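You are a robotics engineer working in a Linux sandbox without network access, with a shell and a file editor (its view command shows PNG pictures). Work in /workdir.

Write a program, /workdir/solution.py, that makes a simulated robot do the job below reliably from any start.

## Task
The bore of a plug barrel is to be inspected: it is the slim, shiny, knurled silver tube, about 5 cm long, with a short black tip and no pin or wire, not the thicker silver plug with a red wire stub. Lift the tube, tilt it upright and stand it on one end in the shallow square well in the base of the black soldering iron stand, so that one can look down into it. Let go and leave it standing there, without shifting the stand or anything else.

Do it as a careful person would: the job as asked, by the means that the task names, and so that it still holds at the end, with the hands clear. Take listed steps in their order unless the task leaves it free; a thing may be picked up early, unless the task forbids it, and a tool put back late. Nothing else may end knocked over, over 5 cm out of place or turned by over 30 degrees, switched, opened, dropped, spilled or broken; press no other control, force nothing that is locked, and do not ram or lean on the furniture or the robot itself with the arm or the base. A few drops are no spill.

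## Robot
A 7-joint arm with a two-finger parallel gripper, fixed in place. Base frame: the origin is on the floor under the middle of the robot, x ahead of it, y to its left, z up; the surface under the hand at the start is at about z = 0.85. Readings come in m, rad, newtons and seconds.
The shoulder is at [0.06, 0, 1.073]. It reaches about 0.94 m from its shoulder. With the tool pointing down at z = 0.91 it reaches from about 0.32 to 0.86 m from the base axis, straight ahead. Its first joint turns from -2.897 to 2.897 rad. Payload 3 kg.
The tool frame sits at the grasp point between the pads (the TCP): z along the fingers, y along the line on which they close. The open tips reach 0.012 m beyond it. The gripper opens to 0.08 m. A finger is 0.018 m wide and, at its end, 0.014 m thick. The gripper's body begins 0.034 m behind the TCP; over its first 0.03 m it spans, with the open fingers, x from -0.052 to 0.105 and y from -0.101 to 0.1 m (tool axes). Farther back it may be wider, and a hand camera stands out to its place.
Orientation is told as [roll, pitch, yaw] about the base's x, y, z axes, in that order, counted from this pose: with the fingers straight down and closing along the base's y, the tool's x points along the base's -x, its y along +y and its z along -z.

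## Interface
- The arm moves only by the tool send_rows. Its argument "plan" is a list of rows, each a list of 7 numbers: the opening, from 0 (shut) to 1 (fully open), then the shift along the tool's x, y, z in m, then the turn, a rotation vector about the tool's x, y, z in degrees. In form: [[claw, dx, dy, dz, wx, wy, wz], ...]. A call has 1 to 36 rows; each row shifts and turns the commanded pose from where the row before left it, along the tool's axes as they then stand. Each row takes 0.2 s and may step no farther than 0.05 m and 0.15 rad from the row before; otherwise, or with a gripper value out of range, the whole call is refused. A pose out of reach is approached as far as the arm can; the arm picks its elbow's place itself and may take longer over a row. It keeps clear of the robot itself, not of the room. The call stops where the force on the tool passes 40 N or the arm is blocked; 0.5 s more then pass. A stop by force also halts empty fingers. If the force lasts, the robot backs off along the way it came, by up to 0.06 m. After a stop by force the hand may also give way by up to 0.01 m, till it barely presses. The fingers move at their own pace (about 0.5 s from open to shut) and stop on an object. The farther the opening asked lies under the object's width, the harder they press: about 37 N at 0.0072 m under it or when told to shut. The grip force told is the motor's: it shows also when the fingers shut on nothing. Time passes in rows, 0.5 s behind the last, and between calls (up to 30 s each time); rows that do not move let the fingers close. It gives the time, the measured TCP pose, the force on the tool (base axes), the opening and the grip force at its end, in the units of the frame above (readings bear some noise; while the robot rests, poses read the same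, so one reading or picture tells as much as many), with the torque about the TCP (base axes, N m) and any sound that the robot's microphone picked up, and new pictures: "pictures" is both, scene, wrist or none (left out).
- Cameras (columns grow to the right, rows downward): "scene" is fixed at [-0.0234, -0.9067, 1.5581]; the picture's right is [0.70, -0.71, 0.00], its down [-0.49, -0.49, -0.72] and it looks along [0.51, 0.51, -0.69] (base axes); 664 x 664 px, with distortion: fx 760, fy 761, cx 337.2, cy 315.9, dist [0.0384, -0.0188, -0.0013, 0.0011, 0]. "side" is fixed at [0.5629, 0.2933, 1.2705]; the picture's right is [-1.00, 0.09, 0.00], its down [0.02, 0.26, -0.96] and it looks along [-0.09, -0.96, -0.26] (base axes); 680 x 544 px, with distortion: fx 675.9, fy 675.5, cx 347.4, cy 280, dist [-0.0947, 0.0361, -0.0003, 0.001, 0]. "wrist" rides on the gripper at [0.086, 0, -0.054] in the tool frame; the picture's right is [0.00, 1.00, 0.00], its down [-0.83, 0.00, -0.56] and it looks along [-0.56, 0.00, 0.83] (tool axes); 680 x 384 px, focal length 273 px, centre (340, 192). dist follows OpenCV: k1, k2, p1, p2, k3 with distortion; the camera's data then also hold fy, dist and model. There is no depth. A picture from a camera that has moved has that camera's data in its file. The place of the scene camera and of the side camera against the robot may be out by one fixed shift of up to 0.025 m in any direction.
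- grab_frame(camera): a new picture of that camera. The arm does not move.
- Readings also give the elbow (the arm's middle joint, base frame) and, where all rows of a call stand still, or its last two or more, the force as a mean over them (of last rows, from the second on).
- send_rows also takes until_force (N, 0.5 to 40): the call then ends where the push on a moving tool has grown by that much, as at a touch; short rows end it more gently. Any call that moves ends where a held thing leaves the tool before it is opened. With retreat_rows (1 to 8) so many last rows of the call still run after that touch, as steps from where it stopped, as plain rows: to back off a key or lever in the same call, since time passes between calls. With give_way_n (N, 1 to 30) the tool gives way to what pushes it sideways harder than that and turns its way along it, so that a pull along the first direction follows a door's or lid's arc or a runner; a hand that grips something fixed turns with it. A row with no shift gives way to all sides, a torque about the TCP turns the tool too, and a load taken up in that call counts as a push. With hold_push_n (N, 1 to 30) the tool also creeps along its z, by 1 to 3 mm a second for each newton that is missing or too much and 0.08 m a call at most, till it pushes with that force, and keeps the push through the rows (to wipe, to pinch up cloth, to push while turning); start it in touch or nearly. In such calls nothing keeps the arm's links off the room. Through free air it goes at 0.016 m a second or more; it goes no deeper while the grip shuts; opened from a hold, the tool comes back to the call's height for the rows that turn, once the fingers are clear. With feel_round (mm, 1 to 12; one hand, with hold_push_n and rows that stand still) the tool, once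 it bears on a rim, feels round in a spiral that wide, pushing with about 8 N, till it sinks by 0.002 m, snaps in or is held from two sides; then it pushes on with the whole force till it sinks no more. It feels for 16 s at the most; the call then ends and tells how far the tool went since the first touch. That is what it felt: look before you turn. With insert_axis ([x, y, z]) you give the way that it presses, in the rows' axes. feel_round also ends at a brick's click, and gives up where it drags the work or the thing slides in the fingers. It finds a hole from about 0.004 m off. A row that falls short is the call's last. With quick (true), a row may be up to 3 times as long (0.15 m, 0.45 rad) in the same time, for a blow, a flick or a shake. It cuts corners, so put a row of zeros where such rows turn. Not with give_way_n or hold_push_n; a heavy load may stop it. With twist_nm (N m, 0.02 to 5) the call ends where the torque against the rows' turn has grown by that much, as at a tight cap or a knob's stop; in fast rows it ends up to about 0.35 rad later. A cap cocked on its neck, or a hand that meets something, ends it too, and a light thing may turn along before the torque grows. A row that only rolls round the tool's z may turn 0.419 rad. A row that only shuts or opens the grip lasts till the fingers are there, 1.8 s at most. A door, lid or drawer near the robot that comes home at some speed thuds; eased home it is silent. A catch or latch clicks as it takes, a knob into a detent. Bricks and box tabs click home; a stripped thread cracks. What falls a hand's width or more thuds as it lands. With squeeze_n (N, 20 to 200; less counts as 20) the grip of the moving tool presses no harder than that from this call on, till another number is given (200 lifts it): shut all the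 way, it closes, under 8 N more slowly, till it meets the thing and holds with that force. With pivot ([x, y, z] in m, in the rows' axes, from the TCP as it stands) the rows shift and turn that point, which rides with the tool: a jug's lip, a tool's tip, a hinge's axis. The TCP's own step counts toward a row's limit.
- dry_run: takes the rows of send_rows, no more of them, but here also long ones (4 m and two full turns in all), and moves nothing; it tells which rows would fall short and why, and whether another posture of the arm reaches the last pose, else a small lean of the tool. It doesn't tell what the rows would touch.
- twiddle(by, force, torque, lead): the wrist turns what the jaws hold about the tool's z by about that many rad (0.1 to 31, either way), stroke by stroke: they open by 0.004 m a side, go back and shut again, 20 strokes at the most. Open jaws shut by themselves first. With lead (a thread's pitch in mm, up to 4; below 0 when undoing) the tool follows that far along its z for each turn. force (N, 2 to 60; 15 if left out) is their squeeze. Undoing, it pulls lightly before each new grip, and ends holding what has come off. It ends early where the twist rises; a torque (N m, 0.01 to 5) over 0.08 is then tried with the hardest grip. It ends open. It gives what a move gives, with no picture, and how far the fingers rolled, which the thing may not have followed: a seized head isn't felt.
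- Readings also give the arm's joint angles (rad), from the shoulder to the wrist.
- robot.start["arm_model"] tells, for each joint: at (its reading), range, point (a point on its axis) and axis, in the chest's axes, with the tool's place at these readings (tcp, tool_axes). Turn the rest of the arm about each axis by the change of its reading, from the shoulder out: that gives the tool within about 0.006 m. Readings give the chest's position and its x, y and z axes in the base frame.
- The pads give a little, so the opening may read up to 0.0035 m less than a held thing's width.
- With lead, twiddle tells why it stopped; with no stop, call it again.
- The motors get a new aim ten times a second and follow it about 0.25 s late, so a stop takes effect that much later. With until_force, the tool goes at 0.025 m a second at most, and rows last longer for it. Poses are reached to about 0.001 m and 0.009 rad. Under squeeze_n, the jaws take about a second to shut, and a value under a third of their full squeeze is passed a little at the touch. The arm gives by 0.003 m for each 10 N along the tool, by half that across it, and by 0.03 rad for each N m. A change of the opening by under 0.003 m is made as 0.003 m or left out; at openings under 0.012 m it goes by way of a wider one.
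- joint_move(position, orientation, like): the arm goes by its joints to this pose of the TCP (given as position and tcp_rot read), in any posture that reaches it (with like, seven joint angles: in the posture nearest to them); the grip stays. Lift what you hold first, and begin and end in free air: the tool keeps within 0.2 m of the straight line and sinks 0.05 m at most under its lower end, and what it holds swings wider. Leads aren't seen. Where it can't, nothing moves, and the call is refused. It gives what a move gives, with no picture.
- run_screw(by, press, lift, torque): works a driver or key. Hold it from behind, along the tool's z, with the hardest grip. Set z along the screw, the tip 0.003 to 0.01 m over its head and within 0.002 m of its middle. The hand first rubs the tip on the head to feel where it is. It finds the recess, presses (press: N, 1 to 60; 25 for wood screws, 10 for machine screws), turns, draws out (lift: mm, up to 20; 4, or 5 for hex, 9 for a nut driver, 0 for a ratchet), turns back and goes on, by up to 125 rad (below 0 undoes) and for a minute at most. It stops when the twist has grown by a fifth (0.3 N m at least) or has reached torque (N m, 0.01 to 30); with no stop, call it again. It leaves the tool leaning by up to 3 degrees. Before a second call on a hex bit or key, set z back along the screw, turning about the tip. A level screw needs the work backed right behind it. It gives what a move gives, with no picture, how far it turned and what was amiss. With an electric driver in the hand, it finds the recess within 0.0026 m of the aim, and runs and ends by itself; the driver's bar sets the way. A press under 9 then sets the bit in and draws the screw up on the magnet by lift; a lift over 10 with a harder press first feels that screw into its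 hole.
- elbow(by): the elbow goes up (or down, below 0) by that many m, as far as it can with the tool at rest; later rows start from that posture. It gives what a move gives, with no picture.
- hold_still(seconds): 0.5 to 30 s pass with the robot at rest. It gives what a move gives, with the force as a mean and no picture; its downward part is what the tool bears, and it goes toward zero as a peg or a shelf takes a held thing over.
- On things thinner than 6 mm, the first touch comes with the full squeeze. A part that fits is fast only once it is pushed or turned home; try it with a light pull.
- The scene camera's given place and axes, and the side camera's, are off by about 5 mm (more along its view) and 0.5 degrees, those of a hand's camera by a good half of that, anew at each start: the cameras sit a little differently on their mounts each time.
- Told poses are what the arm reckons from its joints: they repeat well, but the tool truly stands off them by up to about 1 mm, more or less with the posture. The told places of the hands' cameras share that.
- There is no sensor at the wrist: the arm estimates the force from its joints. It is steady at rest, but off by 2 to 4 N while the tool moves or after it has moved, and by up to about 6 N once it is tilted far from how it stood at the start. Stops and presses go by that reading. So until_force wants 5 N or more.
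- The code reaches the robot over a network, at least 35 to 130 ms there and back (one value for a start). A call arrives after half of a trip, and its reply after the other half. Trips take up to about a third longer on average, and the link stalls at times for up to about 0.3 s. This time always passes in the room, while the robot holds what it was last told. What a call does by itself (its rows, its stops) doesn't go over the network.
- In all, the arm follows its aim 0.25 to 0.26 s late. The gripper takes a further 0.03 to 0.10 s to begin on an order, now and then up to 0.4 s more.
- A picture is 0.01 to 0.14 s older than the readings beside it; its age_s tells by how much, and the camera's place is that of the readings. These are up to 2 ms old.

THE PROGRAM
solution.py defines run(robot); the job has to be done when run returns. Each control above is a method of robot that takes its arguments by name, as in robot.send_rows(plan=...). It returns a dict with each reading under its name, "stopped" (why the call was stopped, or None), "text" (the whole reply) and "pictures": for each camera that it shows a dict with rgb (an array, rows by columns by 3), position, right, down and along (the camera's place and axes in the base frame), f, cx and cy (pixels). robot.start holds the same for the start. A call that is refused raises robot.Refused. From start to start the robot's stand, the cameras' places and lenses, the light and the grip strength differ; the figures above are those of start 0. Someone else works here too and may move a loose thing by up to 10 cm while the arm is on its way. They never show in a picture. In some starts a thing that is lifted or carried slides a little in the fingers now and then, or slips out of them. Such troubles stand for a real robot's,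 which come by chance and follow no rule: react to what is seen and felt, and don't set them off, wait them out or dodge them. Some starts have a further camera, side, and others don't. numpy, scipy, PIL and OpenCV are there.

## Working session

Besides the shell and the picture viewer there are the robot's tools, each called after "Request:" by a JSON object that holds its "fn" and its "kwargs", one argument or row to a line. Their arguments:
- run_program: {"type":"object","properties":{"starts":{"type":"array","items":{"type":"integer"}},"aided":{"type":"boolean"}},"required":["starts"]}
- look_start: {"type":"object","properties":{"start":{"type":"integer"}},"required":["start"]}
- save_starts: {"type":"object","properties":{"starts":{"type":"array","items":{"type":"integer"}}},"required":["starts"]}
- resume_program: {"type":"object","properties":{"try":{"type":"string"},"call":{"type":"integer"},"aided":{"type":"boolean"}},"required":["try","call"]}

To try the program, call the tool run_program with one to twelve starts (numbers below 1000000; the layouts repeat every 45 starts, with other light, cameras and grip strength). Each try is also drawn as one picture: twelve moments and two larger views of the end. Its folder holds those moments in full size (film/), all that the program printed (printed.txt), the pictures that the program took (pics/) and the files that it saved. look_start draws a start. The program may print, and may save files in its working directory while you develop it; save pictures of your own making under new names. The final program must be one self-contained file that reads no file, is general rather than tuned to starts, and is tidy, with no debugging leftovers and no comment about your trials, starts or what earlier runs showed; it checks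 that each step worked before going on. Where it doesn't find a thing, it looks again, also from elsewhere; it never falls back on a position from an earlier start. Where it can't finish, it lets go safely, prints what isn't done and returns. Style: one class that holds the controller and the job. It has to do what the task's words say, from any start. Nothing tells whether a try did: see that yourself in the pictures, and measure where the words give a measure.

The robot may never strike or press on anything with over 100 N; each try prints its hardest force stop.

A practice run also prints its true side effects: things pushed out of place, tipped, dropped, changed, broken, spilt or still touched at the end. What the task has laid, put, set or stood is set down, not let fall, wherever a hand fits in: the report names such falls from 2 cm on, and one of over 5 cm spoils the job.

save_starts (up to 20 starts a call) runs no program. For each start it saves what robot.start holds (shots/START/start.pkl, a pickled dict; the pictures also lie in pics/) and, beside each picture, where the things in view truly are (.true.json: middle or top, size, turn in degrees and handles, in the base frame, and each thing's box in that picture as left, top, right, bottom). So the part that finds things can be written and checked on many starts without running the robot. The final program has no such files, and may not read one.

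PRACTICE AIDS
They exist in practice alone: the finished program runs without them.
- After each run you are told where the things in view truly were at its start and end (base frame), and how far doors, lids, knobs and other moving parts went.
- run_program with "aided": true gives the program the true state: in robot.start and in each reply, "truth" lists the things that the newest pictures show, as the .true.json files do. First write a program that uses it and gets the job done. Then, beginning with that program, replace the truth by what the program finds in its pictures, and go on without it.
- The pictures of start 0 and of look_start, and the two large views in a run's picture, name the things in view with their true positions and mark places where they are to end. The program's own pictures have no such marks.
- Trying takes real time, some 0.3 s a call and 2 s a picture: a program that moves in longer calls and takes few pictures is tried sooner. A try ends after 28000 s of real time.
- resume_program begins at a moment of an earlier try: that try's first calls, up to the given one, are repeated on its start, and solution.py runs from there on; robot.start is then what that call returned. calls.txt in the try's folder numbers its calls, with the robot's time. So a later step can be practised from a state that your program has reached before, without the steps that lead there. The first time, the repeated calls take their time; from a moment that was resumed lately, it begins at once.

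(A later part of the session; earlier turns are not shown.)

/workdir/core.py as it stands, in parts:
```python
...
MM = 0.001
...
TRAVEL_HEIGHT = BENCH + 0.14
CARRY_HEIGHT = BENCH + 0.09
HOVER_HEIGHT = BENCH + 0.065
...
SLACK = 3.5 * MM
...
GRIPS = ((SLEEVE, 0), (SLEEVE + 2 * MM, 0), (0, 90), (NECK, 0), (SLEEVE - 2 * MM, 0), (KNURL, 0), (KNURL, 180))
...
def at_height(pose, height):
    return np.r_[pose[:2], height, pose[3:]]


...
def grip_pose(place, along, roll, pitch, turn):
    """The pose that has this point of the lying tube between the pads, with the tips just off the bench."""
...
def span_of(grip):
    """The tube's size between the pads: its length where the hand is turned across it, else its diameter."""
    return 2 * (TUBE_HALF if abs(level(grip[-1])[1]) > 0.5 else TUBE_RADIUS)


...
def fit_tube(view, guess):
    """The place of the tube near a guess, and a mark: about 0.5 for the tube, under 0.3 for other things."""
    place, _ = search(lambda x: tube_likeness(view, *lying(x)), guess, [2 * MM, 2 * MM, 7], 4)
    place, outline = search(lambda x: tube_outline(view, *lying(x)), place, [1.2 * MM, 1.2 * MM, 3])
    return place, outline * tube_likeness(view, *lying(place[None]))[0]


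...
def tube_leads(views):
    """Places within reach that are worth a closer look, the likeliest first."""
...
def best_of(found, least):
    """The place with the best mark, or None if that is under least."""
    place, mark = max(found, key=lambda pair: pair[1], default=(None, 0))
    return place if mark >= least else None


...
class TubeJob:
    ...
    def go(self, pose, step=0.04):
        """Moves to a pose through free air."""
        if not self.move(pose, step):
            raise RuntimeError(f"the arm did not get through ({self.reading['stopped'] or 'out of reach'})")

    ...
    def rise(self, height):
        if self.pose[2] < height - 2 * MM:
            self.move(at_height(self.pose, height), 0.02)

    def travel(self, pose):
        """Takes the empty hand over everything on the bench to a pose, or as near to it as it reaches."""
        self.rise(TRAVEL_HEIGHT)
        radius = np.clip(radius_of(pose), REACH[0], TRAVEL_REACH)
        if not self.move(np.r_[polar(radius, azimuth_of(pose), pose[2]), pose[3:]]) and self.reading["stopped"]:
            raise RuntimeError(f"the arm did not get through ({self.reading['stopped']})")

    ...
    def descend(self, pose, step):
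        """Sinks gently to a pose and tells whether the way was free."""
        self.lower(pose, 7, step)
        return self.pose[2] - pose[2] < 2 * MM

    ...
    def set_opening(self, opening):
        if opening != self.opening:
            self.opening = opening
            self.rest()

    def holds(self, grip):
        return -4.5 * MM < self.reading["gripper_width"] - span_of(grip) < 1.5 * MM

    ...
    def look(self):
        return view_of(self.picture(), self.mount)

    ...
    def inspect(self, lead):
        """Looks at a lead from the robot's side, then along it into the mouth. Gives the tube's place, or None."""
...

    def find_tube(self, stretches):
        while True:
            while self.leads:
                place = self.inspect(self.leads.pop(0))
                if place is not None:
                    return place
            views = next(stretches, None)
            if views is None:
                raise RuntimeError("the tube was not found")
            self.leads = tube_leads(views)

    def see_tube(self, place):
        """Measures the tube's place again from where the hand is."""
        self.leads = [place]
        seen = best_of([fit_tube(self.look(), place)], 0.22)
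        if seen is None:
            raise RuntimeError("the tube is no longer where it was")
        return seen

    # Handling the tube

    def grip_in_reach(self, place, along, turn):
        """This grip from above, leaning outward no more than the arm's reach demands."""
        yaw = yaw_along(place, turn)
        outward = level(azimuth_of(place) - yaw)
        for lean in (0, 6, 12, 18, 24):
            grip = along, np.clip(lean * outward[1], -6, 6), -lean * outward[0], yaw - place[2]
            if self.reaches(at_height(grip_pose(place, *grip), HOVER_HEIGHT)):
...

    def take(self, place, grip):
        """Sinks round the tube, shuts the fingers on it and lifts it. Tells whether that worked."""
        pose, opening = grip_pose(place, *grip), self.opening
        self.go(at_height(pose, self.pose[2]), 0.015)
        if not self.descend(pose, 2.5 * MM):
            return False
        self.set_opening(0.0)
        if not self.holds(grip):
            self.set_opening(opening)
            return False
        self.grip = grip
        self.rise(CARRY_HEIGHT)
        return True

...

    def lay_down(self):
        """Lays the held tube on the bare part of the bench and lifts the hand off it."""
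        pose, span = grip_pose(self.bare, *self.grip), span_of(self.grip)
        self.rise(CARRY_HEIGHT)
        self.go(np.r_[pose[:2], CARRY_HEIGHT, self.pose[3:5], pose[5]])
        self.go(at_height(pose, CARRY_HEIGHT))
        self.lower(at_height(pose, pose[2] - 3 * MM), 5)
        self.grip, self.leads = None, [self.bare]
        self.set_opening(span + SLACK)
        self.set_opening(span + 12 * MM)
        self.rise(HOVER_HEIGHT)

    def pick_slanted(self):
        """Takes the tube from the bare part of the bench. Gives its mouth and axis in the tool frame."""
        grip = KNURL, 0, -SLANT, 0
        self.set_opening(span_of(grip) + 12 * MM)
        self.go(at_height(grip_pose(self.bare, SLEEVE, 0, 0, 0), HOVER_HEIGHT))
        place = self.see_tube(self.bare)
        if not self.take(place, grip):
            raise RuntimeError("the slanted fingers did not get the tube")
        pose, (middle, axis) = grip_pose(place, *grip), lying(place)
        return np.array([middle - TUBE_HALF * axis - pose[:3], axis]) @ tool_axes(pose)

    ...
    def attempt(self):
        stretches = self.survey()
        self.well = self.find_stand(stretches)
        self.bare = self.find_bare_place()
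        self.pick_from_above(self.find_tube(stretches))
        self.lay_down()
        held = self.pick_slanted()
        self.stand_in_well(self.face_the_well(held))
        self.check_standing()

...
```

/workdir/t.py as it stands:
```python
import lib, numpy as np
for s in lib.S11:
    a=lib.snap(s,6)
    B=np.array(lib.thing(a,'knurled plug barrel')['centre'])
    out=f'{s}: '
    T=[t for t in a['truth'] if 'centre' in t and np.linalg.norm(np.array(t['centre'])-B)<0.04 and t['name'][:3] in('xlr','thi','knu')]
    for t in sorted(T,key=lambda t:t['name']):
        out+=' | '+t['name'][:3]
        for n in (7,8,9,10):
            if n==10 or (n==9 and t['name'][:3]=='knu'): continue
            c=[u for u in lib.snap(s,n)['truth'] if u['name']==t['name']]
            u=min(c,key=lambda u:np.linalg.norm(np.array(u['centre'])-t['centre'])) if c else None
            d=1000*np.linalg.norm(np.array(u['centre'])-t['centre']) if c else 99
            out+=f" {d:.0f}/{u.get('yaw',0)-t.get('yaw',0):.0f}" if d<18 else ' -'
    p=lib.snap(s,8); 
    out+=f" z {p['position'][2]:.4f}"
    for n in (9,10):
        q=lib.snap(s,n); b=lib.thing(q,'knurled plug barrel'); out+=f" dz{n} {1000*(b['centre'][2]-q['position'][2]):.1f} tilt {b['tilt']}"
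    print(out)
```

```bash
cd /workdir && sed -i "s/p\['position'\]/p['last']['position']/; s/q\['position'\]/q['last']['position']/" t.py && python3 t.py
```

```text
13:  | knu 0/0 0/-83 | thi 0/0 3/8 3/8 | xlr 0/0 1/-1 1/-1 z 0.8658 dz9 -8.9 tilt 90 dz10 -9.5 tilt 91
14:  | knu 0/0 0/-148 | thi 0/0 2/0 2/0 | xlr 0/0 0/1 0/1 z 0.8658 dz9 -8.8 tilt 90 dz10 -9.2 tilt 90
15:  | knu 0/0 0/4 | thi 0/0 2/7 2/7 | xlr 0/0 1/1 1/1 z 0.8653 dz9 -8.5 tilt 90 dz10 -9.0 tilt 90
16:  | knu 0/0 1/-181 | thi 0/0 0/0 0/0 | xlr 0/0 1/1 1/2 z 0.8658 dz9 -9.2 tilt 90 dz10 -8.9 tilt 90
17:  | knu 0/0 1/-151 | thi 0/0 1/0 1/0 | xlr 0/0 0/0 0/1 z 0.8646 dz9 -7.3 tilt 90 dz10 -7.3 tilt 89
18:  | knu 0/0 0/-145 | thi 0/0 1/0 1/0 | xlr 0/0 0/1 0/1 z 0.8660 dz9 -8.6 tilt 90 dz10 -8.6 tilt 90
19:  | knu 0/0 0/89 | thi 0/0 3/1 3/1 | xlr 0/0 0/0 1/1 z 0.8668 dz9 -9.9 tilt 90 dz10 -9.5 tilt 91
20:  | knu 0/0 1/-187 | thi 0/0 4/0 4/1 | xlr 0/0 0/0 0/1 z 0.8659 dz9 -9.1 tilt 90 dz10 -8.1 tilt 90
21:  | knu 0/0 1/-203 | thi 0/0 0/0 0/0 | xlr 0/0 13/6 13/6 z 0.8642 dz9 -7.1 tilt 90 dz10 -8.8 tilt 90
22:  | knu 0/0 1/-236 | thi 0/0 2/0 2/0 | xlr 0/0 1/1 1/1 z 0.8657 dz9 -9.0 tilt 90 dz10 -9.1 tilt 90
23:  | knu 0/0 0/93 | thi 0/0 3/1 3/1 | xlr 0/0 0/1 0/1 z 0.8661 dz9 -10.2 tilt 91 dz10 -9.4 tilt 90
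42:  | knu 0/0 0/-305 | thi 0/0 1/14 1/14 | xlr 0/0 1/1 2/1 z 0.8657 dz9 -8.7 tilt 91 dz10 -9.1 tilt 91
50:  | knu 0/0 0/-114 | thi 0/0 0/0 0/0 | xlr 0/0 1/1 0/1 z 0.8657 dz9 -9.5 tilt 89 dz10 -8.7 tilt 89
```

```bash
cd /workdir && python3 - <<'E'
s=open('core.py').read()
def rep(a,b,n=1):
    global s
    assert s.count(a)==n,(a,s.count(a))
    s=s.replace(a,b)
def between(a,b,new):
    global s
    i=s.index(a); j=s.index(b,i)
    s=s[:i]+new+s[j:]
between('    def find_tube(self','    # Handling the tube','''    def find_tube(self, stretches):
        """Follows the leads, and takes new ones from further stretches of the bench when they run out."""
        while True:
            while self.leads:
                place = self.inspect(self.leads[0])
                if place is not None:
                    self.leads = [place]
                    return place
                del self.leads[0]
            views = next(stretches, None)
            if views is None:
                raise RuntimeError("the tube was not found")
            self.leads = tube_leads(views)

''')
between('    def take(self','    def lay_down','''    def take(self, expected, grip):
        """From just over the tube: measures its place, sinks round it, grips and lifts it. Gives the place, or None."""
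        place = best_of([fit_tube(self.look(), expected)], 0.22)
        if place is None:
            return None
        pose, opening = grip_pose(place, *grip), self.opening
        self.go(at_height(pose, self.pose[2]), 0.015)
        if not self.descend(pose, 2.5 * MM):
            return None
        self.set_opening(0.0)
        if not self.holds(grip):
            self.set_opening(opening)
            return None
        self.grip = grip
        self.rise(CARRY_HEIGHT)
        return place

    def pick_from_above(self, stretches):
        """Tries one grip after another, as the tube's neighbours may leave room for only some of them."""
        for along, turn in GRIPS:
            place = self.find_tube(stretches)
            grip = self.grip_in_reach(place, along, turn)
            if grip is None:
                continue
            hover = at_height(grip_pose(place, *grip), HOVER_HEIGHT)
            self.travel(at_height(hover, TRAVEL_HEIGHT))
            self.set_opening(span_of(grip) + SLACK)
            if self.descend(hover, 5 * MM) and self.take(place, grip) is not None:
                return
        raise RuntimeError("the fingers found no room round the tube")

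''')
rep('''        place = self.see_tube(self.bare)
        if not self.take(place, grip):
''','''        place = self.take(self.bare, grip)
        if place is None:
''')
rep("self.pick_from_above(self.find_tube(stretches))","self.pick_from_above(stretches)")
open('core.py','w').write(s)
E
awk 'length>120' core.py; grep -n see_tube core.py; cat core.py tail_log.py > solution.py; python3 -c "import solution"
```

```text
(no output)
```

Request:
{"fn": "run_program", "kwargs": {
  "starts": [200,201,202,203,204,205,206,207,208,209,210,211]
}}

```text
start 200: the program ran to its end; ended at 88 s after 49 calls; force stops 0; side effects: none; picture: runs/019_start200/film.png
truly, at the start (base frame, m): knurled plug barrel middle [0.679, -0.487, 0.857], turned 86.0 degrees; iron stand sponge well top [0.384, -0.703, 0.861], turned 167.0 degrees; usb plug middle [0.495, -0.324, 0.854], turned 7.0 degrees; mini usb plug middle [0.454, -0.401, 0.854], turned -61.0 degrees; small jack plug middle [0.406, -0.454, 0.855], turned -141.0 degrees; small clear bag middle [0.531, -0.384, 0.85], its own corners [[0.541, -0.328, 0.85], [0.475, -0.397, 0.85], [0.52, -0.44, 0.85], [0.586, -0.37, 0.85]], 100% lying open; usb lead middle [0.569, -0.342, 0.853]; recorder power key middle [0.536, -0.442, 0.879], slid to -0.0 (shut 0.0, open 0.001); recorder file key middle [0.548, -0.439, 0.879], slid to -0.0 (shut 0.0, open 0.001); recorder mark key middle [0.559, -0.437, 0.879], slid to -0.0 (shut 0.0, open 0.001); recorder gain minus key middle [0.54, -0.457, 0.879], slid to -0.0 (shut 0.0, open 0.001); pliers arm middle [0.612, -0.275, 0.854], turned to -0.0 degrees (shut 0.0, open 30.0); recorder erase key middle [0.571, -0.434, 0.88], slid to -0.0 (shut 0.0, open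 0.001); recorder gain plus key middle [0.551, -0.455, 0.879], slid to -0.0 (shut 0.0, open 0.001); pocket audio recorder middle [0.555, -0.441, 0.866], turned 13.0 degrees; usb lead end middle [0.536, -0.443, 0.854]
truly, at the end (base frame, m): knurled plug barrel middle [0.383, -0.702, 0.885], turned -13.0 degrees; iron stand sponge well top [0.384, -0.703, 0.861], turned 167.0 degrees; soldering iron cord middle [0.345, -0.645, 0.856]; soldering iron stand middle [0.425, -0.712, 0.906], turned 167.0 degrees; new brass piezo disc middle [0.124, -0.59, 0.85], turned -135.0 degrees; clear plastic tub middle [0.454, -0.567, 0.879], turned -135.0 degrees; jack plug of the blue cable middle [0.373, -0.847, 0.857], turned -157.0 degrees; taped red lead middle [0.455, -0.565, 0.862], turned -135.0 degrees; string of hot glue middle [0.481, -0.625, 0.851], turned -135.0 degrees; amplifier gain knob middle [0.149, -0.887, 0.903], turned to 0.0 degrees (shut 0.0, open 270.0); brass tip cleaner middle [0.046, -0.696, 0.859], turned -135.0 degrees; tip cleaner tray middle [0.046, -0.696, 0.854], turned -135.0 degrees; blue microphone cable middle [0.502, -0.735, 0.854]; small jack plug middle [0.406, -0.454, 0.855], turned -141.0 degrees; test amplifier middle [0.131, -0.909, 0.873], turned -135.0 degrees; taped splice middle [0.539, -0.639, 0.853], turned -135.0 degrees
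truly, parts that move: recorder power key slides from 0 (shut) to 1 (open) mm: -0 at the start, -0 to -0 on the way, -0 at the end; recorder file key slides from 0 (shut) to 1 (open) mm: -0 at the start, -0 to -0 on the way, -0 at the end; recorder mark key slides from 0 (shut) to 1 (open) mm: -0 at the start, -0 to -0 on the way, -0 at the end; recorder gain minus key slides from 0 (shut) to 1 (open) mm: -0 at the start, -0 to -0 on the way, -0 at the end; pliers arm turns from 0 (shut) to 30 (open) degrees: -0 at the start, -0 to -0 on the way, -0 at the end; recorder erase key slides from 0 (shut) to 1 (open) mm: -0 at the start, -0 to -0 on the way, -0 at the end; recorder gain plus key slides from 0 (shut) to 1 (open) mm: -0 at the start, -0 to -0 on the way, -0 at the end; sprung tester contact slides from 0 (shut) to 3 (open) mm: -0 at the start, -0 to -0 on the way, -0 at the end
Done: the tube stands upright in the well.

start 201: the program ran to its end; ended at 90 s after 49 calls; force stops 0; side effects: none; picture: runs/019_start201/film.png
truly, at the start (base frame, m): knurled plug barrel middle [0.644, -0.522, 0.857], turned 86.0 degrees; iron stand sponge well top [0.348, -0.738, 0.861], turned 167.0 degrees; sprung tester contact middle [0.739, -0.024, 0.868], slid to -0.0 (shut 0.0, open 0.003); battery tester middle [0.735, -0.057, 0.861], turned -135.0 degrees; pliers arm middle [0.577, -0.311, 0.854], turned to -0.0 degrees (shut 0.0, open 30.0); long-nose pliers middle [0.605, -0.316, 0.854], turned -135.0 degrees
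truly, at the end (base frame, m): knurled plug barrel middle [0.348, -0.739, 0.885], turned -13.0 degrees; iron stand sponge well top [0.348, -0.738, 0.861], turned 167.0 degrees; soldering iron cord middle [0.31, -0.68, 0.856]; soldering iron stand middle [0.39, -0.748, 0.906], turned 167.0 degrees; new brass piezo disc middle [0.088, -0.626, 0.85], turned -135.0 degrees; clear plastic tub middle [0.419, -0.602, 0.879], turned -135.0 degrees; jack plug of the blue cable middle [0.337, -0.883, 0.857], turned -157.0 degrees; taped red lead middle [0.419, -0.601, 0.862], turned -135.0 degrees; string of hot glue middle [0.445, -0.66, 0.851], turned -135.0 degrees; amplifier gain knob middle [0.113, -0.922, 0.903], turned to 0.0 degrees (shut 0.0, open 270.0); brass tip cleaner middle [0.011, -0.732, 0.859], turned -135.0 degrees; tip cleaner tray middle [0.011, -0.732, 0.854], turned -135.0 degrees; blue microphone cable middle [0.466, -0.77, 0.854]; test amplifier middle [0.095, -0.944, 0.873], turned -135.0 degrees; small jack plug middle [0.371, -0.489, 0.855], turned -142.0 degrees; taped splice middle [0.503, -0.674, 0.853], turned -135.0 degrees
truly, parts that move: sprung tester contact slides from 0 (shut) to 3 (open) mm: -0 at the start, -0 to -0 on the way, -0 at the end; pliers arm turns from 0 (shut) to 30 (open) degrees: -0 at the start, -0 to -0 on the way, -0 at the end; wire stripper lever turns from 0 (shut) to 11 (open) degrees: -0 at the start, -0 to -0 on the way, -0 at the end; recorder gain plus key slides from 0 (shut) to 1 (open) mm: -0 at the start, -0 to -0 on the way, -0 at the end; recorder gain minus key slides from 0 (shut) to 1 (open) mm: -0 at the start, -0 to -0 on the way, -0 at the end; recorder stop key slides from 0 (shut) to 1 (open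) mm: -0 at the start, -0 to -0 on the way, -0 at the end; recorder play key slides from 0 (shut) to 1 (open) mm: -0 at the start, -0 to -0 on the way, -0 at the end; recorder record key slides from 0 (shut) to 1 (open) mm: -0 at the start, -0 to -0 on the way, -0 at the end
Done: the tube stands upright in the well.

start 202: the program ran to its end; ended at 91 s after 49 calls; force stops 0; side effects: none; picture: runs/019_start202/film.png
truly, at the start (base frame, m): knurled plug barrel middle [0.715, -0.452, 0.857], turned 86.0 degrees; iron stand sponge well top [0.419, -0.667, 0.861], turned 167.0 degrees; small jack plug middle [0.442, -0.419, 0.855], turned -142.0 degrees; mini usb plug middle [0.489, -0.366, 0.854], turned -61.0 degrees; usb plug middle [0.53, -0.289, 0.854], turned 7.0 degrees; recorder power key middle [0.571, -0.407, 0.879], slid to -0.0 (shut 0.0, open 0.001); clear plastic tub middle [0.49, -0.531, 0.879], turned -135.0 degrees; recorder gain minus key middle [0.575, -0.422, 0.879], slid to -0.0 (shut 0.0, open 0.001); recorder file key middle [0.583, -0.404, 0.879], slid to -0.0 (shut 0.0, open 0.001); small clear bag middle [0.566, -0.349, 0.85], its own corners [[0.576, -0.293, 0.85], [0.51, -0.362, 0.85], [0.555, -0.405, 0.85], [0.621, -0.335, 0.85]], 100% lying open; recorder gain plus key middle [0.586, -0.42, 0.879], slid to -0.0 (shut 0.0, open 0.001); recorder mark key middle [0.595, -0.401, 0.879], slid to -0.0 (shut 0.0, open 0.001); taped red lead middle [0.49, -0.53, 0.862], turned -135.0 degrees; recorder record key middle [0.582, -0.443, 0.879], slid to -0.0 (shut 0.0, open 0.001); usb lead end middle [0.571, -0.408, 0.854]; pocket audio recorder middle [0.59, -0.406, 0.866], turned 13.0 degrees
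truly, at the end (base frame, m): knurled plug barrel middle [0.418, -0.666, 0.885], turned -13.0 degrees; iron stand sponge well top [0.419, -0.667, 0.861], turned 167.0 degrees; soldering iron cord middle [0.38, -0.609, 0.856]; soldering iron stand middle [0.46, -0.677, 0.906], turned 167.0 degrees; new brass piezo disc middle [0.159, -0.555, 0.85], turned -135.0 degrees; clear plastic tub middle [0.49, -0.531, 0.879], turned -135.0 degrees; jack plug of the blue cable middle [0.408, -0.812, 0.857], turned -157.0 degrees; taped red lead middle [0.49, -0.53, 0.862], turned -135.0 degrees; string of hot glue middle [0.516, -0.589, 0.851], turned -135.0 degrees; amplifier gain knob middle [0.184, -0.851, 0.903], turned to 0.0 degrees (shut 0.0, open 270.0); brass tip cleaner middle [0.081, -0.661, 0.859], turned -135.0 degrees; tip cleaner tray middle [0.081, -0.661, 0.854], turned -135.0 degrees; blue microphone cable middle [0.537, -0.699, 0.854]; small jack plug middle [0.442, -0.419, 0.855], turned -142.0 degrees; test amplifier middle [0.166, -0.873, 0.873], turned -135.0 degrees; taped splice middle [0.574, -0.604, 0.853], turned -135.0 degrees
truly, parts that move: recorder power key slides from 0 (shut) to 1 (open) mm: -0 at the start, -0 to -0 on the way, -0 at the end; recorder gain minus key slides from 0 (shut) to 1 (open) mm: -0 at the start, -0 to -0 on the way, -0 at the end; recorder file key slides from 0 (shut) to 1 (open) mm: -0 at the start, -0 to -0 on the way, -0 at the end; recorder gain plus key slides from 0 (shut) to 1 (open) mm: -0 at the start, -0 to -0 on the way, -0 at the end; recorder mark key slides from 0 (shut) to 1 (open) mm: -0 at the start, -0 to -0 on the way, -0 at the end; recorder record key slides from 0 (shut) to 1 (open) mm: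 -0 at the start, -0 to -0 on the way, -0 at the end; sprung tester contact slides from 0 (shut) to 3 (open) mm: -0 at the start, -0 to -0 on the way, -0 at the end; pliers arm turns from 0 (shut) to 30 (open) degrees: -0 at the start, -0 to -0 on the way, -0 at the end
Done: the tube stands upright in the well.

start 203: the program ran to its end; ended at 89 s after 49 calls; force stops 0; side effects: none; picture: runs/019_start203/film.png
truly, at the start (base frame, m): knurled plug barrel middle [0.679, -0.487, 0.857], turned 86.0 degrees; iron stand sponge well top [0.384, -0.703, 0.861], turned 167.0 degrees; usb plug middle [0.495, -0.324, 0.854], turned 7.0 degrees; mini usb plug middle [0.454, -0.401, 0.854], turned -61.0 degrees; usb lead middle [0.569, -0.342, 0.853]; small clear bag middle [0.531, -0.384, 0.85], its own corners [[0.541, -0.328, 0.85], [0.475, -0.398, 0.85], [0.52, -0.44, 0.85], [0.586, -0.371, 0.85]], 100% lying open; small jack plug middle [0.406, -0.454, 0.855], turned -142.0 degrees; recorder power key middle [0.536, -0.442, 0.879], slid to -0.0 (shut 0.0, open 0.001); recorder file key middle [0.548, -0.439, 0.879], slid to -0.0 (shut 0.0, open 0.001); pliers arm middle [0.612, -0.275, 0.854], turned to -0.0 degrees (shut 0.0, open 30.0); recorder mark key middle [0.559, -0.437, 0.879], slid to -0.0 (shut 0.0, open 0.001); recorder erase key middle [0.571, -0.434, 0.88], slid to -0.0 (shut 0.0, open 0.001); recorder gain minus key middle [0.54, -0.458, 0.879], slid to -0.0 (shut 0.0, open 0.001); recorder gain plus key middle [0.551, -0.455, 0.879], slid to -0.0 (shut 0.0, open 0.001); soldering iron middle [0.633, -0.301, 0.871], turned 92.0 degrees; pocket audio recorder middle [0.555, -0.441, 0.866], turned 13.0 degrees
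truly, at the end (base frame, m): knurled plug barrel middle [0.383, -0.702, 0.885], turned 10.0 degrees; iron stand sponge well top [0.384, -0.703, 0.861], turned 167.0 degrees; soldering iron cord middle [0.345, -0.645, 0.856]; soldering iron stand middle [0.425, -0.712, 0.906], turned 167.0 degrees; new brass piezo disc middle [0.124, -0.59, 0.85], turned -135.0 degrees; clear plastic tub middle [0.454, -0.567, 0.879], turned -135.0 degrees; jack plug of the blue cable middle [0.372, -0.847, 0.857], turned -157.0 degrees; taped red lead middle [0.454, -0.566, 0.862], turned -135.0 degrees; string of hot glue middle [0.481, -0.625, 0.851], turned -135.0 degrees; amplifier gain knob middle [0.148, -0.887, 0.903], turned to 0.0 degrees (shut 0.0, open 270.0); brass tip cleaner middle [0.046, -0.697, 0.859], turned -135.0 degrees; tip cleaner tray middle [0.046, -0.697, 0.854], turned -135.0 degrees; blue microphone cable middle [0.501, -0.735, 0.854]; small jack plug middle [0.406, -0.454, 0.855], turned -142.0 degrees; test amplifier middle [0.131, -0.909, 0.873], turned -135.0 degrees; taped splice middle [0.538, -0.639, 0.853], turned -135.0 degrees
truly, parts that move: recorder power key slides from 0 (shut) to 1 (open) mm: -0 at the start, -0 to -0 on the way, -0 at the end; recorder file key slides from 0 (shut) to 1 (open) mm: -0 at the start, -0 to -0 on the way, -0 at the end; pliers arm turns from 0 (shut) to 30 (open) degrees: -0 at the start, -0 to -0 on the way, -0 at the end; recorder mark key slides from 0 (shut) to 1 (open) mm: -0 at the start, -0 to -0 on the way, -0 at the end; recorder erase key slides from 0 (shut) to 1 (open) mm: -0 at the start, -0 to -0 on the way, -0 at the end; recorder gain minus key slides from 0 (shut) to 1 (open) mm: -0 at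 the start, -0 to -0 on the way, -0 at the end; recorder gain plus key slides from 0 (shut) to 1 (open) mm: -0 at the start, -0 to -0 on the way, -0 at the end; sprung tester contact slides from 0 (shut) to 3 (open) mm: -0 at the start, -0 to -0 on the way, -0 at the end
Done: the tube stands upright in the well.

start 204: the program ran to its end; ended at 89 s after 49 calls; force stops 0; side effects: none; picture: runs/019_start204/film.png
truly, at the start (base frame, m): knurled plug barrel middle [0.644, -0.522, 0.857], turned 86.0 degrees; iron stand sponge well top [0.349, -0.738, 0.861], turned 167.0 degrees; usb plug middle [0.459, -0.359, 0.854], turned 7.0 degrees; mini usb plug middle [0.419, -0.437, 0.854], turned -61.0 degrees; usb lead middle [0.533, -0.377, 0.853]; small clear bag middle [0.495, -0.419, 0.85], its own corners [[0.506, -0.363, 0.85], [0.44, -0.433, 0.85], [0.485, -0.475, 0.85], [0.551, -0.406, 0.85]], 100% lying open; pliers arm middle [0.577, -0.31, 0.854], turned to -0.0 degrees (shut 0.0, open 30.0); recorder power key middle [0.501, -0.477, 0.879], slid to -0.0 (shut 0.0, open 0.001); recorder file key middle [0.512, -0.475, 0.879], slid to -0.0 (shut 0.0, open 0.001); small jack plug middle [0.371, -0.489, 0.855], turned -141.0 degrees; recorder mark key middle [0.524, -0.472, 0.879], slid to -0.0 (shut 0.0, open 0.001); recorder erase key middle [0.536, -0.469, 0.88], slid to -0.0 (shut 0.0, open 0.001); recorder gain minus key middle [0.505, -0.493, 0.879], slid to -0.0 (shut 0.0, open 0.001); soldering iron middle [0.598, -0.336, 0.871], turned 92.0 degrees; recorder gain plus key middle [0.516, -0.49, 0.879], slid to -0.0 (shut 0.0, open 0.001); long-nose pliers middle [0.605, -0.316, 0.854], turned -135.0 degrees
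truly, at the end (base frame, m): knurled plug barrel middle [0.348, -0.737, 0.885], turned -13.0 degrees; iron stand sponge well top [0.349, -0.738, 0.861], turned 167.0 degrees; soldering iron cord middle [0.31, -0.68, 0.856]; soldering iron stand middle [0.39, -0.748, 0.906], turned 167.0 degrees; new brass piezo disc middle [0.089, -0.626, 0.85], turned -135.0 degrees; clear plastic tub middle [0.419, -0.602, 0.879], turned -135.0 degrees; jack plug of the blue cable middle [0.337, -0.882, 0.857], turned -157.0 degrees; taped red lead middle [0.419, -0.601, 0.862], turned -135.0 degrees; string of hot glue middle [0.445, -0.66, 0.851], turned -135.0 degrees; amplifier gain knob middle [0.113, -0.922, 0.903], turned to 0.0 degrees (shut 0.0, open 270.0); brass tip cleaner middle [0.011, -0.732, 0.859], turned -135.0 degrees; tip cleaner tray middle [0.011, -0.732, 0.854], turned -135.0 degrees; blue microphone cable middle [0.466, -0.77, 0.854]; small jack plug middle [0.371, -0.489, 0.855], turned -141.0 degrees; test amplifier middle [0.096, -0.944, 0.873], turned -135.0 degrees; taped splice middle [0.503, -0.674, 0.853], turned -135.0 degrees
truly, parts that move: pliers arm turns from 0 (shut) to 30 (open) degrees: -0 at the start, -0 to -0 on the way, -0 at the end; recorder power key slides from 0 (shut) to 1 (open) mm: -0 at the start, -0 to -0 on the way, -0 at the end; recorder file key slides from 0 (shut) to 1 (open) mm: -0 at the start, -0 to -0 on the way, -0 at the end; recorder mark key slides from 0 (shut) to 1 (open) mm: -0 at the start, -0 to -0 on the way, -0 at the end; recorder erase key slides from 0 (shut) to 1 (open) mm: -0 at the start, -0 to -0 on the way, -0 at the end; recorder gain minus key slides from 0 (shut) to 1 (open) mm: -0 at the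 start, -0 to -0 on the way, -0 at the end; recorder gain plus key slides from 0 (shut) to 1 (open) mm: -0 at the start, -0 to -0 on the way, -0 at the end; sprung tester contact slides from 0 (shut) to 3 (open) mm: -0 at the start, -0 to -0 on the way, -0 at the end
Done: the tube stands upright in the well.

start 205: the program ran to its end; ended at 91 s after 49 calls; force stops 0; side effects: none; picture: runs/019_start205/film.png
truly, at the start (base frame, m): knurled plug barrel middle [0.715, -0.452, 0.857], turned 86.0 degrees; iron stand sponge well top [0.419, -0.667, 0.861], turned 167.0 degrees; usb plug middle [0.53, -0.289, 0.854], turned 7.0 degrees; pliers arm middle [0.647, -0.24, 0.854], turned to -0.0 degrees (shut 0.0, open 30.0); usb lead middle [0.604, -0.306, 0.853]; mini usb plug middle [0.489, -0.366, 0.854], turned -61.0 degrees; small clear bag middle [0.566, -0.349, 0.85], its own corners [[0.577, -0.292, 0.85], [0.51, -0.362, 0.85], [0.555, -0.405, 0.85], [0.621, -0.335, 0.85]], 100% lying open; soldering iron middle [0.668, -0.266, 0.871], turned 92.0 degrees; long-nose pliers middle [0.676, -0.245, 0.854], turned -135.0 degrees; recorder power key middle [0.571, -0.407, 0.879], slid to -0.0 (shut 0.0, open 0.001); recorder file key middle [0.583, -0.404, 0.879], slid to -0.0 (shut 0.0, open 0.001); recorder mark key middle [0.595, -0.401, 0.879], slid to -0.0 (shut 0.0, open 0.001); recorder erase key middle [0.606, -0.399, 0.88], slid to -0.0 (shut 0.0, open 0.001); recorder gain minus key middle [0.576, -0.422, 0.879], slid to -0.0 (shut 0.0, open 0.001); recorder gain plus key middle [0.586, -0.42, 0.879], slid to -0.0 (shut 0.0, open 0.001); pocket audio recorder middle [0.59, -0.405, 0.866], turned 13.0 degrees
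truly, at the end (base frame, m): knurled plug barrel middle [0.419, -0.666, 0.885], turned -14.0 degrees; iron stand sponge well top [0.419, -0.667, 0.861], turned 167.0 degrees; soldering iron cord middle [0.381, -0.609, 0.856]; soldering iron stand middle [0.461, -0.677, 0.906], turned 167.0 degrees; new brass piezo disc middle [0.159, -0.555, 0.85], turned -135.0 degrees; clear plastic tub middle [0.49, -0.531, 0.879], turned -135.0 degrees; jack plug of the blue cable middle [0.408, -0.812, 0.857], turned -157.0 degrees; taped red lead middle [0.49, -0.53, 0.862], turned -135.0 degrees; string of hot glue middle [0.516, -0.589, 0.851], turned -135.0 degrees; amplifier power key middle [0.164, -0.829, 0.895], slid to -0.0 (shut 0.0, open 0.001); amplifier gain knob middle [0.184, -0.851, 0.903], turned to 0.0 degrees (shut 0.0, open 270.0); brass tip cleaner middle [0.081, -0.661, 0.859], turned -135.0 degrees; tip cleaner tray middle [0.081, -0.661, 0.854], turned -135.0 degrees; blue microphone cable middle [0.537, -0.699, 0.854]; small jack plug middle [0.442, -0.419, 0.855], turned -141.0 degrees; test amplifier middle [0.166, -0.873, 0.873], turned -135.0 degrees
truly, parts that move: pliers arm turns from 0 (shut) to 30 (open) degrees: -0 at the start, -0 to -0 on the way, -0 at the end; recorder power key slides from 0 (shut) to 1 (open) mm: -0 at the start, -0 to -0 on the way, -0 at the end; recorder file key slides from 0 (shut) to 1 (open) mm: -0 at the start, -0 to -0 on the way, -0 at the end; recorder mark key slides from 0 (shut) to 1 (open) mm: -0 at the start, -0 to -0 on the way, -0 at the end; recorder erase key slides from 0 (shut) to 1 (open) mm: -0 at the start, -0 to -0 on the way, -0 at the end; recorder gain minus key slides from 0 (shut)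 to 1 (open) mm: -0 at the start, -0 to -0 on the way, -0 at the end; recorder gain plus key slides from 0 (shut) to 1 (open) mm: -0 at the start, -0 to -0 on the way, -0 at the end; sprung tester contact slides from 0 (shut) to 3 (open) mm: -0 at the start, -0 to -0 on the way, -0 at the end
Done: the tube stands upright in the well.

start 206: the program ran to its end; ended at 89 s after 49 calls; force stops 0; side effects: none; picture: runs/019_start206/film.png
truly, at the start (base frame, m): knurled plug barrel middle [0.679, -0.487, 0.857], turned 86.0 degrees; iron stand sponge well top [0.384, -0.703, 0.861], turned 167.0 degrees; usb plug middle [0.495, -0.324, 0.854], turned 7.0 degrees; mini usb plug middle [0.454, -0.401, 0.854], turned -61.0 degrees; usb lead middle [0.569, -0.342, 0.853]; small clear bag middle [0.531, -0.384, 0.85], its own corners [[0.541, -0.328, 0.85], [0.475, -0.398, 0.85], [0.52, -0.44, 0.85], [0.586, -0.371, 0.85]], 100% lying open; pliers arm middle [0.612, -0.275, 0.854], turned to -0.0 degrees (shut 0.0, open 30.0); small jack plug middle [0.406, -0.454, 0.855], turned -142.0 degrees; recorder gain minus key middle [0.54, -0.458, 0.879], slid to -0.0 (shut 0.0, open 0.001); soldering iron middle [0.633, -0.301, 0.871], turned 92.0 degrees; recorder gain plus key middle [0.551, -0.455, 0.879], slid to -0.0 (shut 0.0, open 0.001); long-nose pliers middle [0.64, -0.281, 0.854], turned -135.0 degrees; pocket audio recorder middle [0.555, -0.441, 0.866], turned 13.0 degrees; usb lead end middle [0.536, -0.443, 0.854]; recorder record key middle [0.547, -0.479, 0.879], slid to -0.0 (shut 0.0, open 0.001); ferrite bead middle [0.608, -0.393, 0.858], turned -94.0 degrees
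truly, at the end (base frame, m): knurled plug barrel middle [0.384, -0.704, 0.885], turned -13.0 degrees; iron stand sponge well top [0.384, -0.703, 0.861], turned 167.0 degrees; soldering iron cord middle [0.345, -0.645, 0.856]; soldering iron stand middle [0.425, -0.712, 0.906], turned 167.0 degrees; new brass piezo disc middle [0.124, -0.59, 0.85], turned -135.0 degrees; clear plastic tub middle [0.454, -0.567, 0.879], turned -135.0 degrees; jack plug of the blue cable middle [0.372, -0.847, 0.857], turned -157.0 degrees; taped red lead middle [0.454, -0.566, 0.862], turned -135.0 degrees; string of hot glue middle [0.481, -0.625, 0.851], turned -135.0 degrees; amplifier power key middle [0.128, -0.865, 0.895], slid to -0.0 (shut 0.0, open 0.001); amplifier gain knob middle [0.148, -0.887, 0.903], turned to 0.0 degrees (shut 0.0, open 270.0); brass tip cleaner middle [0.046, -0.697, 0.859], turned -135.0 degrees; tip cleaner tray middle [0.046, -0.697, 0.854], turned -135.0 degrees; blue microphone cable middle [0.501, -0.735, 0.854]; small jack plug middle [0.406, -0.454, 0.855], turned -142.0 degrees; test amplifier middle [0.131, -0.909, 0.873], turned -135.0 degrees
truly, parts that move: pliers arm turns from 0 (shut) to 30 (open) degrees: -0 at the start, -0 to -0 on the way, -0 at the end; recorder gain minus key slides from 0 (shut) to 1 (open) mm: -0 at the start, -0 to -0 on the way, -0 at the end; recorder gain plus key slides from 0 (shut) to 1 (open) mm: -0 at the start, -0 to -0 on the way, -0 at the end; recorder record key slides from 0 (shut) to 1 (open) mm: -0 at the start, -0 to -0 on the way, -0 at the end; sprung tester contact slides from 0 (shut) to 3 (open) mm: -0 at the start, -0 to -0 on the way, -0 at the end; wire stripper lever turns from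 0 (shut) to 11 (open) degrees: -0 at the start, -0 to -0 on the way, -0 at the end; recorder play key slides from 0 (shut) to 1 (open) mm: -0 at the start, -0 to -0 on the way, -0 at the end; recorder stop key slides from 0 (shut) to 1 (open) mm: -0 at the start, -0 to -0 on the way, -0 at the end
Done: the tube stands upright in the well.

start 207: the program ran to its end; ended at 88 s after 49 calls; force stops 0; side effects: none; picture: runs/019_start207/film.png
truly, at the start (base frame, m): knurled plug barrel middle [0.644, -0.522, 0.857], turned 86.0 degrees; iron stand sponge well top [0.348, -0.738, 0.861], turned 167.0 degrees; sprung tester contact middle [0.739, -0.024, 0.868], slid to -0.0 (shut 0.0, open 0.003); battery tester middle [0.735, -0.057, 0.861], turned -135.0 degrees; pliers arm middle [0.577, -0.311, 0.854], turned to -0.0 degrees (shut 0.0, open 30.0); long-nose pliers middle [0.605, -0.316, 0.854], turned -135.0 degrees; usb plug middle [0.459, -0.36, 0.854], turned 7.0 degrees
truly, at the end (base frame, m): knurled plug barrel middle [0.348, -0.737, 0.885], turned -13.0 degrees; iron stand sponge well top [0.348, -0.738, 0.861], turned 167.0 degrees; soldering iron cord middle [0.31, -0.68, 0.856]; soldering iron stand middle [0.39, -0.748, 0.906], turned 167.0 degrees; new brass piezo disc middle [0.088, -0.626, 0.85], turned -135.0 degrees; clear plastic tub middle [0.419, -0.602, 0.879], turned -135.0 degrees; jack plug of the blue cable middle [0.337, -0.883, 0.857], turned -157.0 degrees; taped red lead middle [0.419, -0.601, 0.862], turned -135.0 degrees; string of hot glue middle [0.445, -0.66, 0.851], turned -135.0 degrees; blue microphone cable middle [0.466, -0.77, 0.854]; small jack plug middle [0.371, -0.489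, 0.855], turned -142.0 degrees; test amplifier middle [0.095, -0.944, 0.873], turned -135.0 degrees; taped splice middle [0.503, -0.674, 0.853], turned -135.0 degrees; twin lead middle [0.483, -0.595, 0.852]; thick black insulation offcut middle [0.49, -0.599, 0.852], turned -135.0 degrees; three-wire harness middle [0.503, -0.808, 0.856]
truly, parts that move: sprung tester contact slides from 0 (shut) to 3 (open) mm: -0 at the start, -0 to -0 on the way, -0 at the end; pliers arm turns from 0 (shut) to 30 (open) degrees: -0 at the start, -0 to -0 on the way, -0 at the end; wire stripper lever turns from 0 (shut) to 11 (open) degrees: -0 at the start, -0 to -0 on the way, -0 at the end; recorder erase key slides from 0 (shut) to 1 (open) mm: -0 at the start, -0 to -0 on the way, -0 at the end; recorder mark key slides from 0 (shut) to 1 (open) mm: -0 at the start, -0 to -0 on the way, -0 at the end; recorder power key slides from 0 (shut) to 1 (open) mm: -0 at the start, -0 to -0 on the way, -0 at the end; recorder file key slides from 0 (shut) to 1 (open) mm: -0 at the start, -0 to -0 on the way, -0 at the end; recorder gain minus key slides from 0 (shut) to 1 (open) mm: -0 at the start, -0 to -0 on the way, -0 at the end
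Done: the tube stands upright in the well.

start 208: the program ran to its end; ended at 93 s after 50 calls; force stops 0; side effects: none; picture: runs/019_start208/film.png
truly, at the start (base frame, m): knurled plug barrel middle [0.715, -0.452, 0.857], turned 86.0 degrees; iron stand sponge well top [0.419, -0.667, 0.861], turned 167.0 degrees; new brass piezo disc middle [0.159, -0.555, 0.85], turned -135.0 degrees; brass tip cleaner middle [0.081, -0.661, 0.859], turned -135.0 degrees; tip cleaner tray middle [0.081, -0.661, 0.854], turned -135.0 degrees; spool of solder middle [0.05, -0.771, 0.864], turned -135.0 degrees; soldering iron cord middle [0.381, -0.609, 0.856]; small jack plug middle [0.442, -0.419, 0.855], turned -141.0 degrees
truly, at the end (base frame, m): knurled plug barrel middle [0.419, -0.666, 0.885], turned -58.0 degrees; iron stand sponge well top [0.419, -0.667, 0.861], turned 167.0 degrees; soldering iron cord middle [0.381, -0.609, 0.856]; soldering iron stand middle [0.461, -0.677, 0.906], turned 167.0 degrees; new brass piezo disc middle [0.159, -0.555, 0.85], turned -135.0 degrees; clear plastic tub middle [0.49, -0.531, 0.879], turned -135.0 degrees; jack plug of the blue cable middle [0.408, -0.812, 0.857], turned -157.0 degrees; taped red lead middle [0.49, -0.53, 0.862], turned -135.0 degrees; string of hot glue middle [0.516, -0.589, 0.851], turned -135.0 degrees; amplifier gain knob middle [0.184, -0.851, 0.903], turned to 0.0 degrees (shut 0.0, open 270.0); brass tip cleaner middle [0.081, -0.661, 0.859], turned -135.0 degrees; tip cleaner tray middle [0.081, -0.661, 0.854], turned -135.0 degrees; blue microphone cable middle [0.537, -0.699, 0.854]; small jack plug middle [0.442, -0.419, 0.855], turned -141.0 degrees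; test amplifier middle [0.166, -0.873, 0.873], turned -135.0 degrees; taped splice middle [0.574, -0.603, 0.853], turned -135.0 degrees
truly, parts that move: sprung tester contact slides from 0 (shut) to 3 (open) mm: -0 at the start, -0 to -0 on the way, -0 at the end; pliers arm turns from 0 (shut) to 30 (open) degrees: -0 at the start, -0 to -0 on the way, -0 at the end; wire stripper lever turns from 0 (shut) to 11 (open) degrees: -0 at the start, -0 to -0 on the way, -0 at the end; recorder mark key slides from 0 (shut) to 1 (open) mm: -0 at the start, -0 to -0 on the way, -0 at the end; recorder power key slides from 0 (shut) to 1 (open) mm: -0 at the start, -0 to -0 on the way, -0 at the end; recorder gain plus key slides from 0 (shut) to 1 (open) mm: -0 at the start, -0 to -0 on the way, -0 at the end; recorder gain minus key slides from 0 (shut) to 1 (open) mm: -0 at the start, -0 to -0 on the way, -0 at the end; recorder play key slides from 0 (shut) to 1 (open) mm: -0 at the start, -0 to -0 on the way, -0 at the end
Done: the tube stands upright in the well.

start 209: the program ran to its end; ended at 87 s after 49 calls; force stops 0; side effects: none; picture: runs/019_start209/film.png
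truly, at the start (base frame, m): knurled plug barrel middle [0.679, -0.487, 0.857], turned 86.0 degrees; iron stand sponge well top [0.384, -0.703, 0.861], turned 167.0 degrees; small jack plug middle [0.406, -0.454, 0.855], turned -141.0 degrees; mini usb plug middle [0.454, -0.401, 0.854], turned -61.0 degrees; usb plug middle [0.495, -0.324, 0.854], turned 7.0 degrees; recorder gain minus key middle [0.54, -0.457, 0.879], slid to -0.0 (shut 0.0, open 0.001); clear plastic tub middle [0.454, -0.567, 0.879], turned -135.0 degrees; recorder gain plus key middle [0.551, -0.455, 0.879], slid to -0.0 (shut 0.0, open 0.001); recorder record key middle [0.547, -0.478, 0.879], slid to -0.0 (shut 0.0, open 0.001); small clear bag middle [0.531, -0.384, 0.85], its own corners [[0.541, -0.328, 0.85], [0.475, -0.397, 0.85], [0.52, -0.44, 0.85], [0.586, -0.37, 0.85]], 100% lying open; pocket audio recorder middle [0.555, -0.441, 0.866], turned 13.0 degrees; usb lead end middle [0.536, -0.443, 0.854]; recorder stop key middle [0.562, -0.475, 0.879], slid to -0.0 (shut 0.0, open 0.001); taped red lead middle [0.455, -0.565, 0.862], turned -135.0 degrees; recorder play key middle [0.577, -0.471, 0.88], slid to -0.0 (shut 0.0, open 0.001); usb lead middle [0.569, -0.342, 0.853]
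truly, at the end (base frame, m): knurled plug barrel middle [0.383, -0.703, 0.885], turned -13.0 degrees; iron stand sponge well top [0.384, -0.703, 0.861], turned 167.0 degrees; soldering iron cord middle [0.345, -0.645, 0.856]; soldering iron stand middle [0.425, -0.712, 0.906], turned 167.0 degrees; new brass piezo disc middle [0.124, -0.59, 0.85], turned -135.0 degrees; clear plastic tub middle [0.454, -0.567, 0.879], turned -135.0 degrees; jack plug of the blue cable middle [0.373, -0.847, 0.857], turned -157.0 degrees; taped red lead middle [0.455, -0.565, 0.862], turned -135.0 degrees; string of hot glue middle [0.481, -0.625, 0.851], turned -135.0 degrees; tip cleaner tray middle [0.046, -0.696, 0.854], turned -135.0 degrees; blue microphone cable middle [0.502, -0.735, 0.854]; test amplifier middle [0.131, -0.909, 0.873], turned -135.0 degrees; small jack plug middle [0.406, -0.454, 0.855], turned -141.0 degrees; taped splice middle [0.539, -0.639, 0.853], turned -135.0 degrees; twin lead middle [0.519, -0.559, 0.852]; thick black insulation offcut middle [0.525, -0.564, 0.852], turned -135.0 degrees
truly, parts that move: recorder gain minus key slides from 0 (shut) to 1 (open) mm: -0 at the start, -0 to -0 on the way, -0 at the end; recorder gain plus key slides from 0 (shut) to 1 (open) mm: -0 at the start, -0 to -0 on the way, -0 at the end; recorder record key slides from 0 (shut) to 1 (open) mm: -0 at the start, -0 to -0 on the way, -0 at the end; recorder stop key slides from 0 (shut) to 1 (open) mm: -0 at the start, -0 to -0 on the way, -0 at the end; recorder play key slides from 0 (shut) to 1 (open) mm: -0 at the start, -0 to -0 on the way, -0 at the end; sprung tester contact slides from 0 (shut) to 3 (open) mm: -0 at the start, -0 to -0 on the way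, -0 at the end; pliers arm turns from 0 (shut) to 30 (open) degrees: -0 at the start, -0 to -0 on the way, -0 at the end; wire stripper lever turns from 0 (shut) to 11 (open) degrees: -0 at the start, -0 to -0 on the way, -0 at the end
Done: the tube stands upright in the well.

start 210: the program ran to its end; ended at 87 s after 49 calls; force stops 0; side effects: none; picture: runs/019_start210/film.png
truly, at the start (base frame, m): knurled plug barrel middle [0.715, -0.452, 0.857], turned 86.0 degrees; iron stand sponge well top [0.419, -0.667, 0.861], turned 167.0 degrees; usb plug middle [0.53, -0.289, 0.854], turned 7.0 degrees; pliers arm middle [0.647, -0.24, 0.854], turned to -0.0 degrees (shut 0.0, open 30.0); usb lead middle [0.604, -0.306, 0.853]; long-nose pliers middle [0.676, -0.245, 0.854], turned -135.0 degrees; soldering iron middle [0.668, -0.266, 0.871], turned 92.0 degrees; small clear bag middle [0.566, -0.349, 0.85], its own corners [[0.577, -0.292, 0.85], [0.51, -0.362, 0.85], [0.555, -0.405, 0.85], [0.621, -0.335, 0.85]], 100% lying open; mini usb plug middle [0.489, -0.366, 0.854], turned -61.0 degrees; ferrite bead middle [0.643, -0.357, 0.858], turned -94.0 degrees; pocket audio recorder middle [0.59, -0.405, 0.866], turned 13.0 degrees; bare jack plug middle [0.626, -0.378, 0.855], turned -90.0 degrees; recorder gain minus key middle [0.576, -0.422, 0.879], slid to -0.0 (shut 0.0, open 0.001); recorder gain plus key middle [0.586, -0.42, 0.879], slid to -0.0 (shut 0.0, open 0.001); usb lead end middle [0.571, -0.407, 0.854]; small jack plug middle [0.442, -0.419, 0.855], turned -141.0 degrees
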